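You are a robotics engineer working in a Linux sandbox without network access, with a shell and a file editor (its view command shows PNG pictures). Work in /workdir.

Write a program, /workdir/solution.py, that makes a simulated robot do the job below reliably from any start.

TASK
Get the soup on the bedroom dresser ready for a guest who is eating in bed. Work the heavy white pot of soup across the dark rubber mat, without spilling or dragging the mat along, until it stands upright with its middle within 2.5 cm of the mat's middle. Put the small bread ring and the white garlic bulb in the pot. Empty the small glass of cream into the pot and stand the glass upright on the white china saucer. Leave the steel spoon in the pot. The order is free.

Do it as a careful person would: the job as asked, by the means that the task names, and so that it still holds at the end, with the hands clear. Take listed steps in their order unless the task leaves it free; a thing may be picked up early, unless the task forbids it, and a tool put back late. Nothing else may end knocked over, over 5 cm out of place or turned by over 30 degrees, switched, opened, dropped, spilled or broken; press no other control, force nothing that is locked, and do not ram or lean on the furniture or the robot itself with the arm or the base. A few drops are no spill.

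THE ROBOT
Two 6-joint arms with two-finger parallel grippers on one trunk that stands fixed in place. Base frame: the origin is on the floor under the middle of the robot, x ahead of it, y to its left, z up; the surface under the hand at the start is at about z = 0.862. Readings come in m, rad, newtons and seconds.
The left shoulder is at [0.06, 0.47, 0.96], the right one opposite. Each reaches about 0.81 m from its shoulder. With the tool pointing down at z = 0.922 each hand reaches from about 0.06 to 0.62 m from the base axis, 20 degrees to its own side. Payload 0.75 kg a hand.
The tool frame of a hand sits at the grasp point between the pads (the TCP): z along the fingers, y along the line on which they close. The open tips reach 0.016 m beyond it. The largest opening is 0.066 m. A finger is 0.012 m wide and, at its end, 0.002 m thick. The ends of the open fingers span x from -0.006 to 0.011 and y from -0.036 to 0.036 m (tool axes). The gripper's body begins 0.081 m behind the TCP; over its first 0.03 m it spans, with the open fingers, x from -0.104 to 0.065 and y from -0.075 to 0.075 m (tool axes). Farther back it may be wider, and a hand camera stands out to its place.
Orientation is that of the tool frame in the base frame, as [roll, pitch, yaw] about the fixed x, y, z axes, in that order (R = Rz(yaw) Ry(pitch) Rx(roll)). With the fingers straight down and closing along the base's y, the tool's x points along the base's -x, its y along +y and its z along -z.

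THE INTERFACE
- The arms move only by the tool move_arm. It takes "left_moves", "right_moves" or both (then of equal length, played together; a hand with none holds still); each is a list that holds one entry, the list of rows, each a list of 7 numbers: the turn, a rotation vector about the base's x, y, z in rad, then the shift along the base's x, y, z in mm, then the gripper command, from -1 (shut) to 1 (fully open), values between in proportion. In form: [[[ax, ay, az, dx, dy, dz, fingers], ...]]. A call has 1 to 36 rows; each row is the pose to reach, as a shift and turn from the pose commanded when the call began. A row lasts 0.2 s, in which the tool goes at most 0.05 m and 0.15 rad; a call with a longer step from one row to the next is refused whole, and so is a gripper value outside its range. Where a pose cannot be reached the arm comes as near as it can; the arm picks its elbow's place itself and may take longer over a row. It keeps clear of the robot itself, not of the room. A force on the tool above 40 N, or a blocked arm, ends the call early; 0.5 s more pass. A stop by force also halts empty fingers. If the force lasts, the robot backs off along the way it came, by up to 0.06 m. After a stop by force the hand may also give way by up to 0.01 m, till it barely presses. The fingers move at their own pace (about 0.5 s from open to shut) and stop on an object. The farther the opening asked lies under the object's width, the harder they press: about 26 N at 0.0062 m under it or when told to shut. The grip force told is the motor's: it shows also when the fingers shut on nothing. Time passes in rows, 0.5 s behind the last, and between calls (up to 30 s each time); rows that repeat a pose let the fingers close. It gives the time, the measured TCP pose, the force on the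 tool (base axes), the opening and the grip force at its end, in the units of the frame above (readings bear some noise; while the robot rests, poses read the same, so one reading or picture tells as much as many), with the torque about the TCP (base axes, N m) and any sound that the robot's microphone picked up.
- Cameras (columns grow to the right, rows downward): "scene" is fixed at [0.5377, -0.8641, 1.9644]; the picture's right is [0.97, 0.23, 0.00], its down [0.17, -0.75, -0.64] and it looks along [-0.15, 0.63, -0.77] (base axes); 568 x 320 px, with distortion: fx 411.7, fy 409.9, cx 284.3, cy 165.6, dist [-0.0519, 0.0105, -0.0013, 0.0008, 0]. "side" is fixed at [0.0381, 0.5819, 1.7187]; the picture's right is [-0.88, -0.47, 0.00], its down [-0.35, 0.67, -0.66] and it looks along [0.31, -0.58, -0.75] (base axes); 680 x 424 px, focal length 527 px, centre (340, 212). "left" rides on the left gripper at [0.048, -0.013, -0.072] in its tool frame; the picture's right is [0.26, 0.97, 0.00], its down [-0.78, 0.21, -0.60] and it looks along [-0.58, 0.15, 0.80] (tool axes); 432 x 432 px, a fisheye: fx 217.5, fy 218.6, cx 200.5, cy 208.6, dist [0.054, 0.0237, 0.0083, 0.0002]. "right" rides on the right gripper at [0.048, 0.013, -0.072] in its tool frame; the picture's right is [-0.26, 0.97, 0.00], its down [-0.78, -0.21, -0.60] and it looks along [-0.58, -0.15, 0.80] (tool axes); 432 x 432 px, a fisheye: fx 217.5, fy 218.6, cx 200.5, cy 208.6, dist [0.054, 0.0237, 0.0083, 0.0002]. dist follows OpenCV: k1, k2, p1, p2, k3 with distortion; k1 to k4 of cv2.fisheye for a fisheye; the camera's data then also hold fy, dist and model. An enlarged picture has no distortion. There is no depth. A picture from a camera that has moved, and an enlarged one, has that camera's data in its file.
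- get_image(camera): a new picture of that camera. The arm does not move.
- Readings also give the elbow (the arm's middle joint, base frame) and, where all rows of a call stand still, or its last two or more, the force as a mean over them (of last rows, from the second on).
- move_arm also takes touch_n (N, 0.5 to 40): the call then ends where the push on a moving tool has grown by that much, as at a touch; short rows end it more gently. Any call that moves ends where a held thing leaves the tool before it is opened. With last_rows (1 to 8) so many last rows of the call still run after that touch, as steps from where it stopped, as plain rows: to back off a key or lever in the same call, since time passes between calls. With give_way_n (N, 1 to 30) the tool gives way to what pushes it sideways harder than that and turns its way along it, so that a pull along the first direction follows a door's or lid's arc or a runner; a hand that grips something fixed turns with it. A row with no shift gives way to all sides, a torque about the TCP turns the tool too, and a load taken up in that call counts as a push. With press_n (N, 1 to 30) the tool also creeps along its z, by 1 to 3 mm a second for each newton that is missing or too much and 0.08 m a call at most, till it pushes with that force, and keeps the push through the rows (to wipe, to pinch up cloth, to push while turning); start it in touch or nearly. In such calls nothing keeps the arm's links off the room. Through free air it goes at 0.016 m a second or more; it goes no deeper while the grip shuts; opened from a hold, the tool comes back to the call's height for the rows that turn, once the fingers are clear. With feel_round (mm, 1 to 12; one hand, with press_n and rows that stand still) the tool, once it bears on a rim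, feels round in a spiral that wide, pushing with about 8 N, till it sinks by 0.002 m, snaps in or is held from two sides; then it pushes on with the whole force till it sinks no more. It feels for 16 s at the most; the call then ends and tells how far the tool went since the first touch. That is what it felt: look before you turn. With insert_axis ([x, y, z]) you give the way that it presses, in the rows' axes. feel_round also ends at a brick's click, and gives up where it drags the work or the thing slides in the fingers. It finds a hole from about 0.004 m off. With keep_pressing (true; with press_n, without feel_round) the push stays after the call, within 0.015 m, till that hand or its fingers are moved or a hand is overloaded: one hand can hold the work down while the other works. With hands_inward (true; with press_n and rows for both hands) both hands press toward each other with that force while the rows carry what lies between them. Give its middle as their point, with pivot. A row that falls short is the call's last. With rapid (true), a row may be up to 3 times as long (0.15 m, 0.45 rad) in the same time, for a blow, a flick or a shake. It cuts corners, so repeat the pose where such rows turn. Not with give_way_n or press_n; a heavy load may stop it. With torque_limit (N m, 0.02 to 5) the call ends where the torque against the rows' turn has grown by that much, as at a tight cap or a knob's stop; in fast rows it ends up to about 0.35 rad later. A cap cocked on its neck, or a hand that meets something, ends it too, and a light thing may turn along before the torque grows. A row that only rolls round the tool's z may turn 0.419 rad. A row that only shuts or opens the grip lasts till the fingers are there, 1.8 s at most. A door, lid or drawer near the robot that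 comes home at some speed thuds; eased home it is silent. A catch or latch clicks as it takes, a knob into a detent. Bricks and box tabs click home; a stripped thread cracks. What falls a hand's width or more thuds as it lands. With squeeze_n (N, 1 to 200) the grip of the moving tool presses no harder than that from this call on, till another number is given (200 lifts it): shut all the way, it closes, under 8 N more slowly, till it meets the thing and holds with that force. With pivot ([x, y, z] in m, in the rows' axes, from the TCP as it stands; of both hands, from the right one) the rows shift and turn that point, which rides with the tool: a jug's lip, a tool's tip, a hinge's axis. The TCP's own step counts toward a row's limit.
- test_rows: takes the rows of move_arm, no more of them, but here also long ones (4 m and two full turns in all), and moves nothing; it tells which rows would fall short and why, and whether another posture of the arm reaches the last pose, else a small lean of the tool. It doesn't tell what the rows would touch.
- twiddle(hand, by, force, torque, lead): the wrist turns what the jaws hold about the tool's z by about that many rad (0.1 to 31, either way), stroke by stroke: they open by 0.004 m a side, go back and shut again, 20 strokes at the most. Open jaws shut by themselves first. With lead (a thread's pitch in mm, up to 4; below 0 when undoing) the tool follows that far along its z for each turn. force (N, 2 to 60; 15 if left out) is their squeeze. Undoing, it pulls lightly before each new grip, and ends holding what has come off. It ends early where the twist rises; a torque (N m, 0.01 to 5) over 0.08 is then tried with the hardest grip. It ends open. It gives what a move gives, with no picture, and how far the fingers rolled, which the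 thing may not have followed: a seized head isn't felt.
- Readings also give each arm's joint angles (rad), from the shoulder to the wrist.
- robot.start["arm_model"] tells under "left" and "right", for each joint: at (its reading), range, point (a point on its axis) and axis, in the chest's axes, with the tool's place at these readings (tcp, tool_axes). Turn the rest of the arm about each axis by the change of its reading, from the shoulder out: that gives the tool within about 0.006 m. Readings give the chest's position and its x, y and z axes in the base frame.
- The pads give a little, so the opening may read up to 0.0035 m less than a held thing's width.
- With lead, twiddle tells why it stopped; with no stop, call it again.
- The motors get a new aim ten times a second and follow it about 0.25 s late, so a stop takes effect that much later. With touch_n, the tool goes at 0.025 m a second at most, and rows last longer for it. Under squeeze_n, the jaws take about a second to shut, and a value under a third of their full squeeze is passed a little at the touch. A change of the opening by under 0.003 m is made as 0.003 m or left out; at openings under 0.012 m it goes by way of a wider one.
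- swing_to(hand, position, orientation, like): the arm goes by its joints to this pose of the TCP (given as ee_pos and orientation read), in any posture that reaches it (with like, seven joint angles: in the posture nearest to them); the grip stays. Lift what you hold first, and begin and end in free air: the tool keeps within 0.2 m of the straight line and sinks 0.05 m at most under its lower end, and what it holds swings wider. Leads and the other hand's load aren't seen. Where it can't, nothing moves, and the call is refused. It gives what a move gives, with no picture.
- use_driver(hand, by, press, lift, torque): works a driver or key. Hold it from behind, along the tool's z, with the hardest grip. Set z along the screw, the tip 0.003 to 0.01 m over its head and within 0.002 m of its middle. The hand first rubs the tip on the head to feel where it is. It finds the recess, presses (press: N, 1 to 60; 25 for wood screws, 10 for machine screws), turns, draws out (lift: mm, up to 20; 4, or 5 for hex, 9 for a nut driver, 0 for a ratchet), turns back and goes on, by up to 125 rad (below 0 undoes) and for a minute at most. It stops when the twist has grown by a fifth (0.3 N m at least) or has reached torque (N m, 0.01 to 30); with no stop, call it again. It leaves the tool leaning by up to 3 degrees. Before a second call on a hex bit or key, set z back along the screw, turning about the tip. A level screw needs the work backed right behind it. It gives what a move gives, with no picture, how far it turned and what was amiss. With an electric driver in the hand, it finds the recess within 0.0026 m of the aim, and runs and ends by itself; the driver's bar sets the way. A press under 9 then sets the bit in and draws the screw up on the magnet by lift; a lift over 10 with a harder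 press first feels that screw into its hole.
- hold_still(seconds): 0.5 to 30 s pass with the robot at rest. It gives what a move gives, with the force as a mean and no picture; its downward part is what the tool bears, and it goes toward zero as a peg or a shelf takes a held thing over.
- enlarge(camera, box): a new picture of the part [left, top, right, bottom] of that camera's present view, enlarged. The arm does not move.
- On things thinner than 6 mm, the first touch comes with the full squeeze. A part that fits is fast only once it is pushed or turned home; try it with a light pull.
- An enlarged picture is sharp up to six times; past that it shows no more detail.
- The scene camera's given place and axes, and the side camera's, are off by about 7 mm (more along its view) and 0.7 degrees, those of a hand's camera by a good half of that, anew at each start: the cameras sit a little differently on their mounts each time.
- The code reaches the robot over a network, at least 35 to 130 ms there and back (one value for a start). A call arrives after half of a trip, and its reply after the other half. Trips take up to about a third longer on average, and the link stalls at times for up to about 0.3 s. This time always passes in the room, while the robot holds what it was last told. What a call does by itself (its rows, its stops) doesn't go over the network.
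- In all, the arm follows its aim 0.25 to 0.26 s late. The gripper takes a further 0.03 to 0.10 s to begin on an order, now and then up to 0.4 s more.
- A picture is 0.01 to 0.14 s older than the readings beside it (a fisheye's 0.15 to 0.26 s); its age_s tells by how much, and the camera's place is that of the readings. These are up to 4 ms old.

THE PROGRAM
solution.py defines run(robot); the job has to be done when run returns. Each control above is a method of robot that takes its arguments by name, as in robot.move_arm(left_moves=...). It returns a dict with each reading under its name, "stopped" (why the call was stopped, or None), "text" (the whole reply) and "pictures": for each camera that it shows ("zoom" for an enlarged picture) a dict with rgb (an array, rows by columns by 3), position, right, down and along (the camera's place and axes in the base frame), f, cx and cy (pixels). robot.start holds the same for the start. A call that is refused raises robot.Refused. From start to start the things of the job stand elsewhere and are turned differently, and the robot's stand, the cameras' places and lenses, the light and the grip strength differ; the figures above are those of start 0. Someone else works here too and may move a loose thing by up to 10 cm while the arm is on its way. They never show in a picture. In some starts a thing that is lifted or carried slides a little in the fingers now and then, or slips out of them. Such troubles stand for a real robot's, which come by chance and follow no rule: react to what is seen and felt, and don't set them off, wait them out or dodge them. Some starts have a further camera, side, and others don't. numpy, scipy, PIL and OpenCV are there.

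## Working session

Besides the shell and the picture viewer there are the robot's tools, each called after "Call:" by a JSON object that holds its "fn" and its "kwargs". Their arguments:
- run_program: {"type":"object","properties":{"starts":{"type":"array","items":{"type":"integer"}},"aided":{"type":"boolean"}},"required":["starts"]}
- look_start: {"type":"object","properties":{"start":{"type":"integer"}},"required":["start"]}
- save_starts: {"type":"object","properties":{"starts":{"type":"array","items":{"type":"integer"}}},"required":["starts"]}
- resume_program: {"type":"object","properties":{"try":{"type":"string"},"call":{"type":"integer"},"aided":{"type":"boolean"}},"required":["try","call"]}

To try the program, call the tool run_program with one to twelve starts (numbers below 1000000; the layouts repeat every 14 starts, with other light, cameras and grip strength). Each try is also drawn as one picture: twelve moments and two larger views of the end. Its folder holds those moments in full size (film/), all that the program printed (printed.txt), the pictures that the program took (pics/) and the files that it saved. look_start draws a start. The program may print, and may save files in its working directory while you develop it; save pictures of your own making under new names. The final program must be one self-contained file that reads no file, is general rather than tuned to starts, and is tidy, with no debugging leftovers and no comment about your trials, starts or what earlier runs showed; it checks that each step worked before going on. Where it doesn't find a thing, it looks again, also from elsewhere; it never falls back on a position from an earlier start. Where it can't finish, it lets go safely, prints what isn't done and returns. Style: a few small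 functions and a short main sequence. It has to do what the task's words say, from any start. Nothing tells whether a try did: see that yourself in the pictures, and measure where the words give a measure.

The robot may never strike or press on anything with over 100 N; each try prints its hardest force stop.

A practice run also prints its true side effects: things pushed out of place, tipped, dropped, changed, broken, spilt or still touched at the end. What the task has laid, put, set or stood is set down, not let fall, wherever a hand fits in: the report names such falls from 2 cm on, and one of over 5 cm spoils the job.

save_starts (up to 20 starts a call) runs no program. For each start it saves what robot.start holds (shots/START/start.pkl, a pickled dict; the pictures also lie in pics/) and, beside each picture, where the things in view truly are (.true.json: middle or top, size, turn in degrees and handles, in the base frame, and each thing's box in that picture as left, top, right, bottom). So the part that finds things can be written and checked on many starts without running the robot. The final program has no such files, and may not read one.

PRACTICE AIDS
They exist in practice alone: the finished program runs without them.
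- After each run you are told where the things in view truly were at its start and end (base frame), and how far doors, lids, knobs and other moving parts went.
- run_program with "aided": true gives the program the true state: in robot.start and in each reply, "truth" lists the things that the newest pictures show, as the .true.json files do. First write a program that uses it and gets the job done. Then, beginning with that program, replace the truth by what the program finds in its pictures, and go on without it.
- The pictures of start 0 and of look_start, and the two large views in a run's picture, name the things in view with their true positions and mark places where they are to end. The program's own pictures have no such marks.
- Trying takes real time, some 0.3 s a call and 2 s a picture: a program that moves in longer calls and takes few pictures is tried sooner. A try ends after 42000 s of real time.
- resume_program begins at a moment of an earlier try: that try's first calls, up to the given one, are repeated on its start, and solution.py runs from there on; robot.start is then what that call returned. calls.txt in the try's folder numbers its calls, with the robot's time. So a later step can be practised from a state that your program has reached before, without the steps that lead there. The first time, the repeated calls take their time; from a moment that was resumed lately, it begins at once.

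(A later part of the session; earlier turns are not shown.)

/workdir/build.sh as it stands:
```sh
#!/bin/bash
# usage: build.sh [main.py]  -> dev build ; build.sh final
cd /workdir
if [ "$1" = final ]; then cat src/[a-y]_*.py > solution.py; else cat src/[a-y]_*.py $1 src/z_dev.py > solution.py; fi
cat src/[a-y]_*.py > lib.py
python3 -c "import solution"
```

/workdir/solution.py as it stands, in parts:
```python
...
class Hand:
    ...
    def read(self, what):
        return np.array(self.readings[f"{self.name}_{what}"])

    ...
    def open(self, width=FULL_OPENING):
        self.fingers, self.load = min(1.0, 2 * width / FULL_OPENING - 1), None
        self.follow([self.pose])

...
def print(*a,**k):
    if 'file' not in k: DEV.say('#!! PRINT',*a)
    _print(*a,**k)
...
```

Call:
{"fn": "run_program", "kwargs": {"starts": [42,63], "aided": true}}

```text
start 42: the program ran to its end; ended at 488 s after 329 calls; force stops 0; side effects: none; picture: runs/047_start42/film.png
truly, at the start (base frame, m): small enamel pot middle [0.42, 0.03, 0.908], turned 0.0 degrees; bar mat middle [0.42, -0.05, 0.864], turned -90.0 degrees; hard bread ring middle [0.375, -0.279, 0.867], turned -116.0 degrees; garlic middle [0.427, -0.381, 0.882], turned 21.0 degrees; small glass middle [0.337, 0.261, 0.89], turned 117.0 degrees; saucer top [0.51, 0.2, 0.866], turned -90.0 degrees; soup spoon middle [0.591, -0.067, 0.866], turned -90.0 degrees; humidifier dial middle [0.375, 0.42, 0.906], turned to 0.0 degrees (shut 0.0, open 90.0); air humidifier middle [0.494, 0.4, 1.009], turned -90.0 degrees; lid middle [0.6, 0.55, 1.055], turned -90.0 degrees; bottle of soft water middle [0.6, 0.55, 0.961], turned -90.0 degrees; home preserves book middle [0.628, 0.472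, 1.496], turned -90.0 degrees; radio volume knob middle [0.599, -0.299, 1.445], turned to 0.0 degrees (shut 0.0, open 270.0)
truly, at the end (base frame, m): small enamel pot middle [0.418, -0.047, 0.908], turned 0.0 degrees; bar mat middle [0.42, -0.051, 0.864], turned -90.0 degrees; hard bread ring middle [0.409, -0.075, 0.89], turned -33.0 degrees; small pot top [0.418, -0.047, 0.87], turned 0.0 degrees; garlic middle [0.418, -0.016, 0.89], turned 95.0 degrees; small glass middle [0.502, 0.205, 0.894], turned 145.0 degrees; saucer top [0.51, 0.2, 0.866], turned -90.0 degrees; soup spoon middle [0.406, -0.056, 0.916], turned -73.0 degrees; humidifier dial middle [0.375, 0.42, 0.906], turned to 0.0 degrees (shut 0.0, open 90.0); air humidifier middle [0.494, 0.4, 1.009], turned -90.0 degrees; lid middle [0.6, 0.55, 1.055], turned -90.0 degrees; battery charger middle [0.525, -0.3, 0.877], turned -90.0 degrees; radio tuning knob middle [0.599, -0.339, 1.445], turned to 0.0 degrees (shut 0.0, open 270.0); radio volume knob middle [0.599, -0.299, 1.445], turned to 0.0 degrees (shut 0.0, open 270.0); battery charger right spring contact middle [0.566, -0.319, 0.888], slid to -0.0 (shut 0.0, open 0.004); bottle of soft water middle [0.6, 0.55, 0.961], turned -90.0 degrees
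truly, parts that move: humidifier dial turns from 0 (shut) to 90 (open) degrees: 0 at the start, 0 to 0 on the way, 0 at the end; radio volume knob turns from 0 (shut) to 270 (open) degrees: 0 at the start, 0 to 0 on the way, 0 at the end; battery charger left spring contact slides from 0 (shut) to 4 (open) mm: -0 at the start, -0 to -0 on the way, -0 at the end; battery charger middle spring contact slides from 0 (shut) to 4 (open) mm: -0 at the start, -0 to -0 on the way, -0 at the end; battery charger right spring contact slides from 0 (shut) to 4 (open) mm: -0 at the start, -0 to -0 on the way, -0 at the end; radio tuning knob turns from 0 (shut) to 270 (open) degrees: 0 at the start, 0 to 0 on the way, 0 at the end; left dresser top drawer slides from 0 (shut) to 300 (open) mm: 0 at the start, 0 to 0 on the way, 0 at the end; right dresser top drawer slides from 0 (shut) to 300 (open) mm: 0 at the start, 0 to 0 on the way, 0 at the end
add_ring: the bread ring is no longer in its place
palest 1049 0.167
palest 1049 0.485
palest 4500 0.4

start 63: the program ran to its end; ended at 393 s after 272 calls; force stops 0; side effects: none; picture: runs/047_start63/film.png
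truly, at the start (base frame, m): small enamel pot middle [0.42, -0.02, 0.908], turned 0.0 degrees; bar mat middle [0.42, -0.1, 0.864], turned -90.0 degrees; hard bread ring middle [0.311, -0.324, 0.867], turned 123.0 degrees; small pot top [0.42, -0.02, 0.87], turned 0.0 degrees; garlic middle [0.426, -0.359, 0.882], turned 5.0 degrees; small glass middle [0.323, 0.168, 0.89], turned 120.0 degrees; saucer top [0.51, 0.15, 0.866], turned -90.0 degrees; soup spoon middle [0.591, -0.118, 0.866], turned -90.0 degrees; humidifier dial middle [0.375, 0.37, 0.906], turned to 0.0 degrees (shut 0.0, open 90.0); lid middle [0.6, 0.5, 1.055], turned -90.0 degrees; air humidifier middle [0.494, 0.35, 1.009], turned -90.0 degrees; bottle of soft water middle [0.6, 0.5, 0.961], turned -90.0 degrees; radio volume knob middle [0.599, -0.349, 1.445], turned to 0.0 degrees (shut 0.0, open 270.0); battery charger middle [0.525, -0.35, 0.877], turned -90.0 degrees; battery charger left spring contact middle [0.566, -0.331, 0.888], slid to -0.0 (shut 0.0, open 0.004); radio tuning knob middle [0.598, -0.389, 1.445], turned to 0.0 degrees (shut 0.0, open 270.0)
truly, at the end (base frame, m): small enamel pot middle [0.417, -0.097, 0.908], turned 0.0 degrees; bar mat middle [0.42, -0.101, 0.864], turned -90.0 degrees; hard bread ring middle [0.403, -0.124, 0.89], turned 151.0 degrees; small pot top [0.417, -0.097, 0.87], turned 0.0 degrees; garlic middle [0.418, -0.065, 0.89], turned 71.0 degrees; small glass middle [0.514, 0.154, 0.894], turned 157.0 degrees; saucer top [0.51, 0.15, 0.866], turned -90.0 degrees; soup spoon middle [0.405, -0.106, 0.916], turned -75.0 degrees; humidifier dial middle [0.375, 0.37, 0.906], turned to 0.0 degrees (shut 0.0, open 90.0); air humidifier middle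 [0.494, 0.35, 1.009], turned -90.0 degrees; lid middle [0.6, 0.5, 1.055], turned -90.0 degrees; battery charger middle [0.525, -0.35, 0.877], turned -90.0 degrees; battery charger middle spring contact middle [0.566, -0.35, 0.888], slid to -0.0 (shut 0.0, open 0.004); battery charger right spring contact middle [0.566, -0.369, 0.888], slid to -0.0 (shut 0.0, open 0.004); radio volume knob middle [0.599, -0.349, 1.445], turned to 0.0 degrees (shut 0.0, open 270.0); radio tuning knob middle [0.598, -0.389, 1.445], turned to 0.0 degrees (shut 0.0, open 270.0)
truly, parts that move: humidifier dial turns from 0 (shut) to 90 (open) degrees: 0 at the start, 0 to 0 on the way, 0 at the end; radio volume knob turns from 0 (shut) to 270 (open) degrees: 0 at the start, 0 to 0 on the way, 0 at the end; battery charger left spring contact slides from 0 (shut) to 4 (open) mm: -0 at the start, -0 to -0 on the way, -0 at the end; radio tuning knob turns from 0 (shut) to 270 (open) degrees: 0 at the start, 0 to 0 on the way, 0 at the end; battery charger middle spring contact slides from 0 (shut) to 4 (open) mm: -0 at the start, -0 to -0 on the way, -0 at the end; battery charger right spring contact slides from 0 (shut) to 4 (open) mm: -0 at the start, -0 to -0 on the way, -0 at the end; left dresser top drawer slides from 0 (shut) to 300 (open) mm: 0 at the start, 0 to 0 on the way, 0 at the end; right dresser top drawer slides from 0 (shut) to 300 (open) mm: 0 at the start, 0 to 0 on the way, 0 at the end
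palest 1049 0.153
palest 1049 0.431
palest 4500 0.479
```

```bash
cd /workdir && ls runs | tail -3 && ./build.sh final && cp solution.py final_v5.py && wc -l solution.py && grep -n 'DEV\|pickle\|truth\|open(.*["'"'"']' solution.py; awk 'length>120' solution.py; python3 -m pyflakes solution.py 2>&1 | head; python3 - <<'EOF'
import ast,re
src=open('/workdir/solution.py').read(); t=ast.parse(src)
names=[n.name for n in ast.walk(t) if isinstance(n,(ast.FunctionDef,ast.ClassDef))]
for n in t.body:
    if isinstance(n,ast.Assign):
        names+=[x.id for x in ast.walk(n.targets[0]) if isinstance(x,ast.Name)]
print('unused:',[n for n in names if len(re.findall(r'\b'+n+r'\b',src))<2])
EOF
grep -n '#' solution.py
```

```text
046_start61
047_start42
047_start63
1125 solution.py
869:    hand.open(max(hand.read("opening") + 0.008, 0.036))
python3.13: No module named pyflakes
unused: ['run']
35:# ---------------------------------------------------------------- geometry
118:# ---------------------------------------------------------------- pictures
180:# ---------------------------------------------------------------- the hands
358:# ---------------------------------------------------------------- finding things
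524:# ---------------------------------------------------------------- calibration
605:# ---------------------------------------------------------------- choosing poses
607:# Drums that cover each thing: how far ahead of its place, radius, height.
704:# ---------------------------------------------------------------- getting ready and looking round
826:# ---------------------------------------------------------------- taking and letting go
873:# ---------------------------------------------------------------- the cream
949:# ---------------------------------------------------------------- the pot
983:# ---------------------------------------------------------------- the bread ring and the garlic
1013:# ---------------------------------------------------------------- the spoon
1054:# ---------------------------------------------------------------- adding things to the soup
1092:# ---------------------------------------------------------------- the job
```

Call:
{"fn": "run_program", "kwargs": {"starts": [70,71,72,73,74,75,76]}}

```text
start 70: the program ran to its end; ended at 456 s after 290 calls; force stops 0; side effects: none; picture: runs/048_start70/film.png
truly, at the start (base frame, m): small enamel pot middle [0.42, 0.03, 0.908], turned 0.0 degrees; bar mat middle [0.42, -0.05, 0.864], turned -90.0 degrees; hard bread ring middle [0.375, -0.279, 0.867], turned -116.0 degrees; small pot top [0.42, 0.03, 0.87], turned 0.0 degrees; garlic middle [0.427, -0.381, 0.882], turned 21.0 degrees; small glass middle [0.337, 0.261, 0.89], turned 117.0 degrees; saucer top [0.51, 0.2, 0.866], turned -90.0 degrees; soup spoon middle [0.591, -0.067, 0.866], turned -90.0 degrees; humidifier dial middle [0.375, 0.42, 0.906], turned to 0.0 degrees (shut 0.0, open 90.0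); air humidifier middle [0.494, 0.4, 1.009], turned -90.0 degrees; lid middle [0.6, 0.55, 1.055], turned -90.0 degrees; desk fan vanes middle [0.531, -0.71, 1.082], turned to 0.0 degrees (shut 0.0, open 180.0); phone charging pad middle [0.528, -0.5, 0.867], turned -90.0 degrees; bottle of soft water middle [0.6, 0.55, 0.961], turned -90.0 degrees; battery charger middle [0.525, -0.3, 0.877], turned -90.0 degrees; desk fan speed dial middle [0.515, -0.71, 0.909], turned to 0.0 degrees (shut 0.0, open 120.0)
truly, at the end (base frame, m): small enamel pot middle [0.419, -0.05, 0.908], turned 1.0 degrees; bar mat middle [0.42, -0.051, 0.864], turned -90.0 degrees; hard bread ring middle [0.409, -0.074, 0.89], turned -115.0 degrees; small pot top [0.419, -0.05, 0.87], turned 1.0 degrees; garlic middle [0.421, -0.02, 0.89], turned 89.0 degrees; small glass middle [0.508, 0.204, 0.894], turned 144.0 degrees; saucer top [0.51, 0.2, 0.866], turned -90.0 degrees; soup spoon middle [0.406, -0.058, 0.917], turned -76.0 degrees; humidifier dial middle [0.375, 0.42, 0.906], turned to 0.0 degrees (shut 0.0, open 90.0); air humidifier middle [0.494, 0.4, 1.009], turned -90.0 degrees; battery charger middle [0.525, -0.3, 0.877], turned -90.0 degrees; lid middle [0.6, 0.55, 1.055], turned -90.0 degrees; saucer middle [0.51, 0.2, 0.872], turned -90.0 degrees
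truly, parts that move: humidifier dial turns from 0 (shut) to 90 (open) degrees: 0 at the start, 0 to 0 on the way, 0 at the end; desk fan vanes turns from 0 (shut) to 180 (open) degrees: 0 at the start, 0 to 0 on the way, 0 at the end; desk fan speed dial turns from 0 (shut) to 120 (open) degrees: 0 at the start, 0 to 0 on the way, 0 at the end; battery charger left spring contact slides from 0 (shut) to 4 (open) mm: -0 at the start, -0 to -0 on the way, -0 at the end; battery charger middle spring contact slides from 0 (shut) to 4 (open) mm: -0 at the start, -0 to -0 on the way, -0 at the end; battery charger right spring contact slides from 0 (shut) to 4 (open) mm: -0 at the start, -0 to -0 on the way, -0 at the end; left dresser top drawer slides from 0 (shut) to 300 (open) mm: 0 at the start, 0 to 0 on the way, 0 at the end; radio volume knob turns from 0 (shut) to 270 (open) degrees: 0 at the start, 0 to 0 on the way, 0 at the end

start 71: the program ran to its end; ended at 413 s after 273 calls; force stops 0; side effects: none; picture: runs/048_start71/film.png
truly, at the start (base frame, m): small enamel pot middle [0.42, 0.03, 0.908], turned 0.0 degrees; bar mat middle [0.42, -0.05, 0.864], turned -90.0 degrees; hard bread ring middle [0.294, -0.285, 0.867], turned -76.0 degrees; small pot top [0.42, 0.03, 0.87], turned 0.0 degrees; garlic middle [0.39, -0.379, 0.882], turned 88.0 degrees; small glass middle [0.375, 0.161, 0.89], turned 97.0 degrees; saucer top [0.497, 0.2, 0.866], turned 9.0 degrees; soup spoon middle [0.591, -0.067, 0.866], turned -90.0 degrees; humidifier dial middle [0.375, 0.42, 0.906], turned to 0.0 degrees (shut 0.0, open 90.0); air humidifier middle [0.494, 0.4, 1.009], turned -90.0 degrees; lid middle [0.6, 0.55, 1.055], turned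 -90.0 degrees; desk fan vanes middle [0.531, -0.71, 1.082], turned to 0.0 degrees (shut 0.0, open 180.0); phone charging pad middle [0.528, -0.5, 0.867], turned -90.0 degrees; bottle of soft water middle [0.6, 0.55, 0.961], turned -90.0 degrees; desk fan speed dial middle [0.515, -0.71, 0.909], turned to 0.0 degrees (shut 0.0, open 120.0); battery charger middle [0.525, -0.3, 0.877], turned -90.0 degrees
truly, at the end (base frame, m): small enamel pot middle [0.417, -0.046, 0.908], turned 2.0 degrees; bar mat middle [0.42, -0.051, 0.864], turned -90.0 degrees; hard bread ring middle [0.4, -0.076, 0.89], turned 94.0 degrees; small pot top [0.417, -0.046, 0.87], turned 2.0 degrees; garlic middle [0.417, -0.016, 0.89], turned 153.0 degrees; small glass middle [0.494, 0.203, 0.894], turned 130.0 degrees; saucer top [0.497, 0.2, 0.866], turned 9.0 degrees; soup spoon middle [0.4, -0.059, 0.918], turned -73.0 degrees; humidifier dial middle [0.375, 0.42, 0.906], turned to 0.0 degrees (shut 0.0, open 90.0); air humidifier middle [0.494, 0.4, 1.009], turned -90.0 degrees; battery charger middle [0.525, -0.3, 0.877], turned -90.0 degrees; lid middle [0.6, 0.55, 1.055], turned -90.0 degrees; saucer middle [0.497, 0.2, 0.872], turned 9.0 degrees; battery charger right spring contact middle [0.566, -0.319, 0.888], slid to -0.0 (shut 0.0, open 0.004); battery charger middle spring contact middle [0.566, -0.3, 0.888], slid to -0.0 (shut 0.0, open 0.004); battery charger left spring contact middle [0.566, -0.281, 0.888], slid to -0.0 (shut 0.0, open 0.004)
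truly, parts that move: humidifier dial turns from 0 (shut) to 90 (open) degrees: 0 at the start, 0 to 0 on the way, 0 at the end; desk fan vanes turns from 0 (shut) to 180 (open) degrees: 0 at the start, 0 to 0 on the way, 0 at the end; desk fan speed dial turns from 0 (shut) to 120 (open) degrees: 0 at the start, 0 to 0 on the way, 0 at the end; battery charger left spring contact slides from 0 (shut) to 4 (open) mm: -0 at the start, -0 to -0 on the way, -0 at the end; battery charger middle spring contact slides from 0 (shut) to 4 (open) mm: -0 at the start, -0 to -0 on the way, -0 at the end; battery charger right spring contact slides from 0 (shut) to 4 (open) mm: -0 at the start, -0 to -0 on the way, -0 at the end; left dresser top drawer slides from 0 (shut) to 300 (open) mm: 0 at the start, 0 to 0 on the way, 0 at the end; right dresser top drawer slides from 0 (shut) to 300 (open) mm: 0 at the start, 0 to 0 on the way, 0 at the end

start 72: the program ran to its end; ended at 413 s after 277 calls; force stops 0; side effects: none; picture: runs/048_start72/film.png
truly, at the start (base frame, m): small enamel pot middle [0.42, -0.02, 0.908], turned 0.0 degrees; bar mat middle [0.42, -0.1, 0.864], turned -90.0 degrees; hard bread ring middle [0.294, -0.448, 0.867], turned -118.0 degrees; small pot top [0.42, -0.02, 0.87], turned 0.0 degrees; garlic middle [0.419, -0.305, 0.882], turned 83.0 degrees; small glass middle [0.323, 0.166, 0.89], turned 141.0 degrees; saucer top [0.468, 0.145, 0.866], turned 82.0 degrees; soup spoon middle [0.591, -0.118, 0.866], turned -90.0 degrees; humidifier dial middle [0.375, 0.37, 0.906], turned to 0.0 degrees (shut 0.0, open 90.0); lid middle [0.6, 0.5, 1.055], turned -90.0 degrees; air humidifier middle [0.494, 0.35,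 1.009], turned -90.0 degrees; bottle of soft water middle [0.6, 0.5, 0.961], turned -90.0 degrees; radio volume knob middle [0.599, -0.349, 1.445], turned to 0.0 degrees (shut 0.0, open 270.0); battery charger middle [0.525, -0.35, 0.877], turned -90.0 degrees; radio tuning knob middle [0.598, -0.389, 1.445], turned to 0.0 degrees (shut 0.0, open 270.0); home preserves book middle [0.628, 0.422, 1.496], turned -90.0 degrees
truly, at the end (base frame, m): small enamel pot middle [0.418, -0.1, 0.908], turned 1.0 degrees; bar mat middle [0.42, -0.101, 0.864], turned -90.0 degrees; hard bread ring middle [0.411, -0.149, 0.891], turned -54.0 degrees; small pot top [0.418, -0.1, 0.87], turned 1.0 degrees; garlic middle [0.42, -0.076, 0.89], turned 141.0 degrees; small glass middle [0.467, 0.147, 0.894], turned 167.0 degrees; saucer top [0.468, 0.145, 0.866], turned 82.0 degrees; soup spoon middle [0.406, -0.11, 0.916], turned -75.0 degrees; humidifier dial middle [0.375, 0.37, 0.906], turned to 0.0 degrees (shut 0.0, open 90.0); air humidifier middle [0.494, 0.35, 1.009], turned -90.0 degrees; lid middle [0.6, 0.5, 1.055], turned -90.0 degrees; battery charger middle [0.525, -0.35, 0.877], turned -90.0 degrees; radio volume knob middle [0.599, -0.349, 1.445], turned to 0.0 degrees (shut 0.0, open 270.0); radio tuning knob middle [0.598, -0.389, 1.445], turned to 0.0 degrees (shut 0.0, open 270.0); saucer middle [0.468, 0.145, 0.872], turned 82.0 degrees
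truly, parts that move: humidifier dial turns from 0 (shut) to 90 (open) degrees: 0 at the start, 0 to 0 on the way, 0 at the end; radio volume knob turns from 0 (shut) to 270 (open) degrees: 0 at the start, 0 to 0 on the way, 0 at the end; radio tuning knob turns from 0 (shut) to 270 (open) degrees: 0 at the start, 0 to 0 on the way, 0 at the end; battery charger right spring contact slides from 0 (shut) to 4 (open) mm: -0 at the start, -0 to -0 on the way, -0 at the end; battery charger left spring contact slides from 0 (shut) to 4 (open) mm: -0 at the start, -0 to -0 on the way, -0 at the end; battery charger middle spring contact slides from 0 (shut) to 4 (open) mm: -0 at the start, -0 to -0 on the way, -0 at the end; left dresser top drawer slides from 0 (shut) to 300 (open) mm: 0 at the start, 0 to 0 on the way, 0 at the end; right dresser top drawer slides from 0 (shut) to 300 (open) mm: 0 at the start, 0 to 0 on the way, 0 at the end

start 73: the program ran to its end; ended at 429 s after 294 calls; force stops 0; side effects: none; picture: runs/048_start73/film.png
truly, at the start (base frame, m): small enamel pot middle [0.42, 0.03, 0.908], turned 0.0 degrees; bar mat middle [0.42, -0.05, 0.864], turned -90.0 degrees; hard bread ring middle [0.316, -0.332, 0.867], turned -124.0 degrees; small pot top [0.42, 0.03, 0.87], turned 0.0 degrees; garlic middle [0.42, -0.29, 0.882], turned 112.0 degrees; small glass middle [0.314, 0.153, 0.89], turned 12.0 degrees; saucer top [0.508, 0.194, 0.866], turned 95.0 degrees; soup spoon middle [0.591, -0.067, 0.866], turned -90.0 degrees; humidifier dial middle [0.375, 0.42, 0.906], turned to 0.0 degrees (shut 0.0, open 90.0); air humidifier middle [0.494, 0.4, 1.009], turned -90.0 degrees; lid middle [0.6, 0.55, 1.055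], turned -90.0 degrees; desk fan vanes middle [0.531, -0.71, 1.082], turned to 0.0 degrees (shut 0.0, open 180.0); phone charging pad middle [0.528, -0.5, 0.867], turned -90.0 degrees; bottle of soft water middle [0.6, 0.55, 0.961], turned -90.0 degrees; battery charger middle [0.525, -0.3, 0.877], turned -90.0 degrees; desk fan speed dial middle [0.515, -0.71, 0.909], turned to 0.0 degrees (shut 0.0, open 120.0)
truly, at the end (base frame, m): small enamel pot middle [0.418, -0.048, 0.908], turned 1.0 degrees; bar mat middle [0.42, -0.051, 0.864], turned -90.0 degrees; hard bread ring middle [0.426, -0.085, 0.891], turned -66.0 degrees; garlic middle [0.419, -0.019, 0.89], turned 157.0 degrees; small glass middle [0.501, 0.2, 0.894], turned 43.0 degrees; saucer top [0.508, 0.194, 0.866], turned 95.0 degrees; soup spoon middle [0.406, -0.058, 0.916], turned -73.0 degrees; humidifier dial middle [0.375, 0.42, 0.906], turned to 0.0 degrees (shut 0.0, open 90.0); air humidifier middle [0.494, 0.4, 1.009], turned -90.0 degrees; battery charger middle [0.525, -0.3, 0.877], turned -90.0 degrees; lid middle [0.6, 0.55, 1.055], turned -90.0 degrees; battery charger right spring contact middle [0.566, -0.319, 0.888], slid to -0.0 (shut 0.0, open 0.004); radio tuning knob middle [0.599, -0.339, 1.445], turned to 0.0 degrees (shut 0.0, open 270.0); battery charger middle spring contact middle [0.566, -0.3, 0.888], slid to -0.0 (shut 0.0, open 0.004); radio volume knob middle [0.599, -0.299, 1.445], turned to 0.0 degrees (shut 0.0, open 270.0); battery charger left spring contact middle [0.566, -0.281, 0.888], slid to -0.0 (shut 0.0, open 0.004)
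truly, parts that move: humidifier dial turns from 0 (shut) to 90 (open) degrees: 0 at the start, 0 to 0 on the way, 0 at the end; desk fan vanes turns from 0 (shut) to 180 (open) degrees: 0 at the start, 0 to 0 on the way, 0 at the end; desk fan speed dial turns from 0 (shut) to 120 (open) degrees: 0 at the start, 0 to 0 on the way, 0 at the end; battery charger left spring contact slides from 0 (shut) to 4 (open) mm: -0 at the start, -0 to -0 on the way, -0 at the end; battery charger middle spring contact slides from 0 (shut) to 4 (open) mm: -0 at the start, -0 to -0 on the way, -0 at the end; battery charger right spring contact slides from 0 (shut) to 4 (open) mm: -0 at the start, -0 to -0 on the way, -0 at the end; radio tuning knob turns from 0 (shut) to 270 (open) degrees: 0 at the start, 0 to 0 on the way, 0 at the end; radio volume knob turns from 0 (shut) to 270 (open) degrees: 0 at the start, 0 to 0 on the way, 0 at the end
lay_spoon_aside: the spoon is not in the fingers

start 74: the program ran to its end; ended at 417 s after 275 calls; force stops 0; side effects: none; picture: runs/048_start74/film.png
truly, at the start (base frame, m): small enamel pot middle [0.42, 0.03, 0.908], turned 0.0 degrees; bar mat middle [0.42, -0.05, 0.864], turned -90.0 degrees; hard bread ring middle [0.367, -0.314, 0.867], turned 31.0 degrees; small pot top [0.42, 0.03, 0.87], turned 0.0 degrees; garlic middle [0.437, -0.278, 0.882], turned -90.0 degrees; small glass middle [0.379, 0.204, 0.89], turned -139.0 degrees; saucer top [0.638, 0.18, 0.866], turned -92.0 degrees; soup spoon middle [0.591, -0.067, 0.866], turned -90.0 degrees; humidifier dial middle [0.375, 0.42, 0.906], turned to 0.0 degrees (shut 0.0, open 90.0); air humidifier middle [0.494, 0.4, 1.009], turned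 -90.0 degrees; lid middle [0.6, 0.55, 1.055], turned -90.0 degrees; desk fan vanes middle [0.531, -0.71, 1.082], turned to 0.0 degrees (shut 0.0, open 180.0); phone charging pad middle [0.528, -0.5, 0.867], turned -90.0 degrees; bottle of soft water middle [0.6, 0.55, 0.961], turned -90.0 degrees; battery charger middle [0.525, -0.3, 0.877], turned -90.0 degrees; desk fan speed dial middle [0.515, -0.71, 0.909], turned to 0.0 degrees (shut 0.0, open 120.0)
truly, at the end (base frame, m): small enamel pot middle [0.421, -0.046, 0.908], turned 0.0 degrees; bar mat middle [0.42, -0.051, 0.864], turned -90.0 degrees; hard bread ring middle [0.412, -0.084, 0.891], turned 49.0 degrees; small pot top [0.421, -0.046, 0.87], turned 0.0 degrees; garlic middle [0.428, -0.025, 0.89], turned -19.0 degrees; small glass middle [0.635, 0.184, 0.894], turned -126.0 degrees; saucer top [0.638, 0.18, 0.866], turned -92.0 degrees; soup spoon middle [0.408, -0.055, 0.916], turned -77.0 degrees; humidifier dial middle [0.375, 0.42, 0.906], turned to 0.0 degrees (shut 0.0, open 90.0); air humidifier middle [0.494, 0.4, 1.009], turned -90.0 degrees; battery charger middle [0.525, -0.3, 0.877], turned -90.0 degrees; battery charger right spring contact middle [0.566, -0.319, 0.888], slid to -0.0 (shut 0.0, open 0.004); lid middle [0.6, 0.55, 1.055], turned -90.0 degrees; battery charger middle spring contact middle [0.566, -0.3, 0.888], slid to -0.0 (shut 0.0, open 0.004); radio tuning knob middle [0.599, -0.339, 1.445], turned to 0.0 degrees (shut 0.0, open 270.0); battery charger left spring contact middle [0.566, -0.281, 0.888], slid to -0.0 (shut 0.0, open 0.004)
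truly, parts that move: humidifier dial turns from 0 (shut) to 90 (open) degrees: 0 at the start, 0 to 0 on the way, 0 at the end; desk fan vanes turns from 0 (shut) to 180 (open) degrees: 0 at the start, 0 to 0 on the way, 0 at the end; desk fan speed dial turns from 0 (shut) to 120 (open) degrees: 0 at the start, 0 to 0 on the way, 0 at the end; battery charger left spring contact slides from 0 (shut) to 4 (open) mm: -0 at the start, -0 to -0 on the way, -0 at the end; battery charger middle spring contact slides from 0 (shut) to 4 (open) mm: -0 at the start, -0 to -0 on the way, -0 at the end; battery charger right spring contact slides from 0 (shut) to 4 (open) mm: -0 at the start, -0 to -0 on the way, -0 at the end; left dresser top drawer slides from 0 (shut) to 300 (open) mm: 0 at the start, 0 to 0 on the way, 0 at the end; radio volume knob turns from 0 (shut) to 270 (open) degrees: 0 at the start, 0 to 0 on the way, 0 at the end

start 75: the program ran to its end; ended at 441 s after 285 calls; force stops 0; side effects: none; picture: runs/048_start75/film.png
truly, at the start (base frame, m): small enamel pot middle [0.42, -0.02, 0.908], turned 0.0 degrees; bar mat middle [0.42, -0.1, 0.864], turned -90.0 degrees; hard bread ring middle [0.435, -0.364, 0.867], turned -1.0 degrees; garlic middle [0.361, -0.414, 0.882], turned -105.0 degrees; small glass middle [0.309, 0.149, 0.89], turned -27.0 degrees; saucer top [0.51, 0.15, 0.866], turned -90.0 degrees; soup spoon middle [0.591, -0.118, 0.866], turned -90.0 degrees; humidifier dial middle [0.375, 0.37, 0.906], turned to 0.0 degrees (shut 0.0, open 90.0); lid middle [0.6, 0.5, 1.055], turned -90.0 degrees; air humidifier middle [0.494, 0.35, 1.009], turned -90.0 degrees; bottle of soft water middle [0.6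, 0.5, 0.961], turned -90.0 degrees
truly, at the end (base frame, m): small enamel pot middle [0.415, -0.098, 0.908], turned 2.0 degrees; bar mat middle [0.42, -0.101, 0.864], turned -90.0 degrees; hard bread ring middle [0.412, -0.122, 0.89], turned 67.0 degrees; small pot top [0.415, -0.098, 0.87], turned 2.0 degrees; garlic middle [0.426, -0.069, 0.89], turned -35.0 degrees; small glass middle [0.511, 0.155, 0.894], turned 9.0 degrees; saucer top [0.51, 0.15, 0.866], turned -90.0 degrees; soup spoon middle [0.403, -0.105, 0.916], turned -77.0 degrees; humidifier dial middle [0.375, 0.37, 0.906], turned to 0.0 degrees (shut 0.0, open 90.0); air humidifier middle [0.494, 0.35, 1.009], turned -90.0 degrees; battery charger middle [0.525, -0.35, 0.877], turned -90.0 degrees; battery charger middle spring contact middle [0.566, -0.35, 0.888], slid to -0.0 (shut 0.0, open 0.004); radio volume knob middle [0.599, -0.349, 1.445], turned to 0.0 degrees (shut 0.0, open 270.0); radio tuning knob middle [0.598, -0.389, 1.445], turned to 0.0 degrees (shut 0.0, open 270.0)
truly, parts that move: humidifier dial turns from 0 (shut) to 90 (open) degrees: 0 at the start, 0 to 0 on the way, 0 at the end; battery charger left spring contact slides from 0 (shut) to 4 (open) mm: -0 at the start, -0 to -0 on the way, -0 at the end; battery charger middle spring contact slides from 0 (shut) to 4 (open) mm: -0 at the start, -0 to -0 on the way, -0 at the end; battery charger right spring contact slides from 0 (shut) to 4 (open) mm: -0 at the start, -0 to -0 on the way, -0 at the end; radio volume knob turns from 0 (shut) to 270 (open) degrees: 0 at the start, 0 to 0 on the way, 0 at the end; radio tuning knob turns from 0 (shut) to 270 (open) degrees: 0 at the start, 0 to 0 on the way, 0 at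 the end; left dresser top drawer slides from 0 (shut) to 300 (open) mm: 0 at the start, 0 to 0 on the way, 0 at the end; right dresser top drawer slides from 0 (shut) to 300 (open) mm: 0 at the start, 0 to 0 on the way, 0 at the end

start 76: the program ran to its end; ended at 439 s after 282 calls; force stops 0; side effects: none; picture: runs/048_start76/film.png
truly, at the start (base frame, m): small enamel pot middle [0.42, 0.03, 0.908], turned 0.0 degrees; bar mat middle [0.42, -0.05, 0.864], turned -90.0 degrees; hard bread ring middle [0.299, -0.326, 0.867], turned 118.0 degrees; small pot top [0.42, 0.03, 0.87], turned 0.0 degrees; garlic middle [0.41, -0.39, 0.882], turned -126.0 degrees; small glass middle [0.306, 0.276, 0.89], turned 130.0 degrees; saucer top [0.566, 0.187, 0.866], turned 179.0 degrees; soup spoon middle [0.591, -0.067, 0.866], turned -90.0 degrees; humidifier dial middle [0.375, 0.42, 0.906], turned to 0.0 degrees (shut 0.0, open 90.0); air humidifier middle [0.494, 0.4, 1.009], turned -90.0 degrees; lid middle [0.6, 0.55, 1.055], turned -90.0 degrees; desk fan vanes middle [0.531, -0.71, 1.082], turned to 0.0 degrees (shut 0.0, open 180.0); phone charging pad middle [0.528, -0.5, 0.867], turned -90.0 degrees; bottle of soft water middle [0.6, 0.55, 0.961], turned -90.0 degrees; battery charger middle [0.525, -0.3, 0.877], turned -90.0 degrees; desk fan speed dial middle [0.515, -0.71, 0.909], turned to 0.0 degrees (shut 0.0, open 120.0)
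truly, at the end (base frame, m): small enamel pot middle [0.419, -0.047, 0.908], turned 1.0 degrees; bar mat middle [0.42, -0.049, 0.864], turned -89.0 degrees; hard bread ring middle [0.388, -0.085, 0.891], turned -166.0 degrees; small pot top [0.419, -0.047, 0.87], turned 1.0 degrees; garlic middle [0.42, -0.008, 0.89], turned -71.0 degrees; small glass middle [0.562, 0.19, 0.894], turned 131.0 degrees; saucer top [0.566, 0.187, 0.866], turned 179.0 degrees; soup spoon middle [0.403, -0.056, 0.918], turned -70.0 degrees; humidifier dial middle [0.375, 0.42, 0.906], turned to 0.0 degrees (shut 0.0, open 90.0); air humidifier middle [0.494, 0.4, 1.009], turned -90.0 degrees; battery charger middle [0.525, -0.3, 0.877], turned -90.0 degrees; lid middle [0.6, 0.55, 1.055], turned -90.0 degrees; radio tuning knob middle [0.599, -0.339, 1.445], turned to 0.0 degrees (shut 0.0, open 270.0); radio volume knob middle [0.599, -0.299, 1.445], turned to 0.0 degrees (shut 0.0, open 270.0)
truly, parts that move: humidifier dial turns from 0 (shut) to 90 (open) degrees: 0 at the start, 0 to 0 on the way, 0 at the end; desk fan vanes turns from 0 (shut) to 180 (open) degrees: 0 at the start, 0 to 0 on the way, 0 at the end; desk fan speed dial turns from 0 (shut) to 120 (open) degrees: 0 at the start, 0 to 0 on the way, 0 at the end; radio volume knob turns from 0 (shut) to 270 (open) degrees: 0 at the start, 0 to 0 on the way, 0 at the end; battery charger left spring contact slides from 0 (shut) to 4 (open) mm: -0 at the start, -0 to -0 on the way, -0 at the end; battery charger middle spring contact slides from 0 (shut) to 4 (open) mm: -0 at the start, -0 to -0 on the way, -0 at the end; battery charger right spring contact slides from 0 (shut) to 4 (open) mm: -0 at the start, -0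 to -0 on the way, -0 at the end; radio tuning knob turns from 0 (shut) to 270 (open) degrees: 0 at the start, 0 to 0 on the way, 0 at the end
add_spoon: the right hand was stopped in row 4 (right hand): the held thing left the tool; the commanded pose is now the measured one
```

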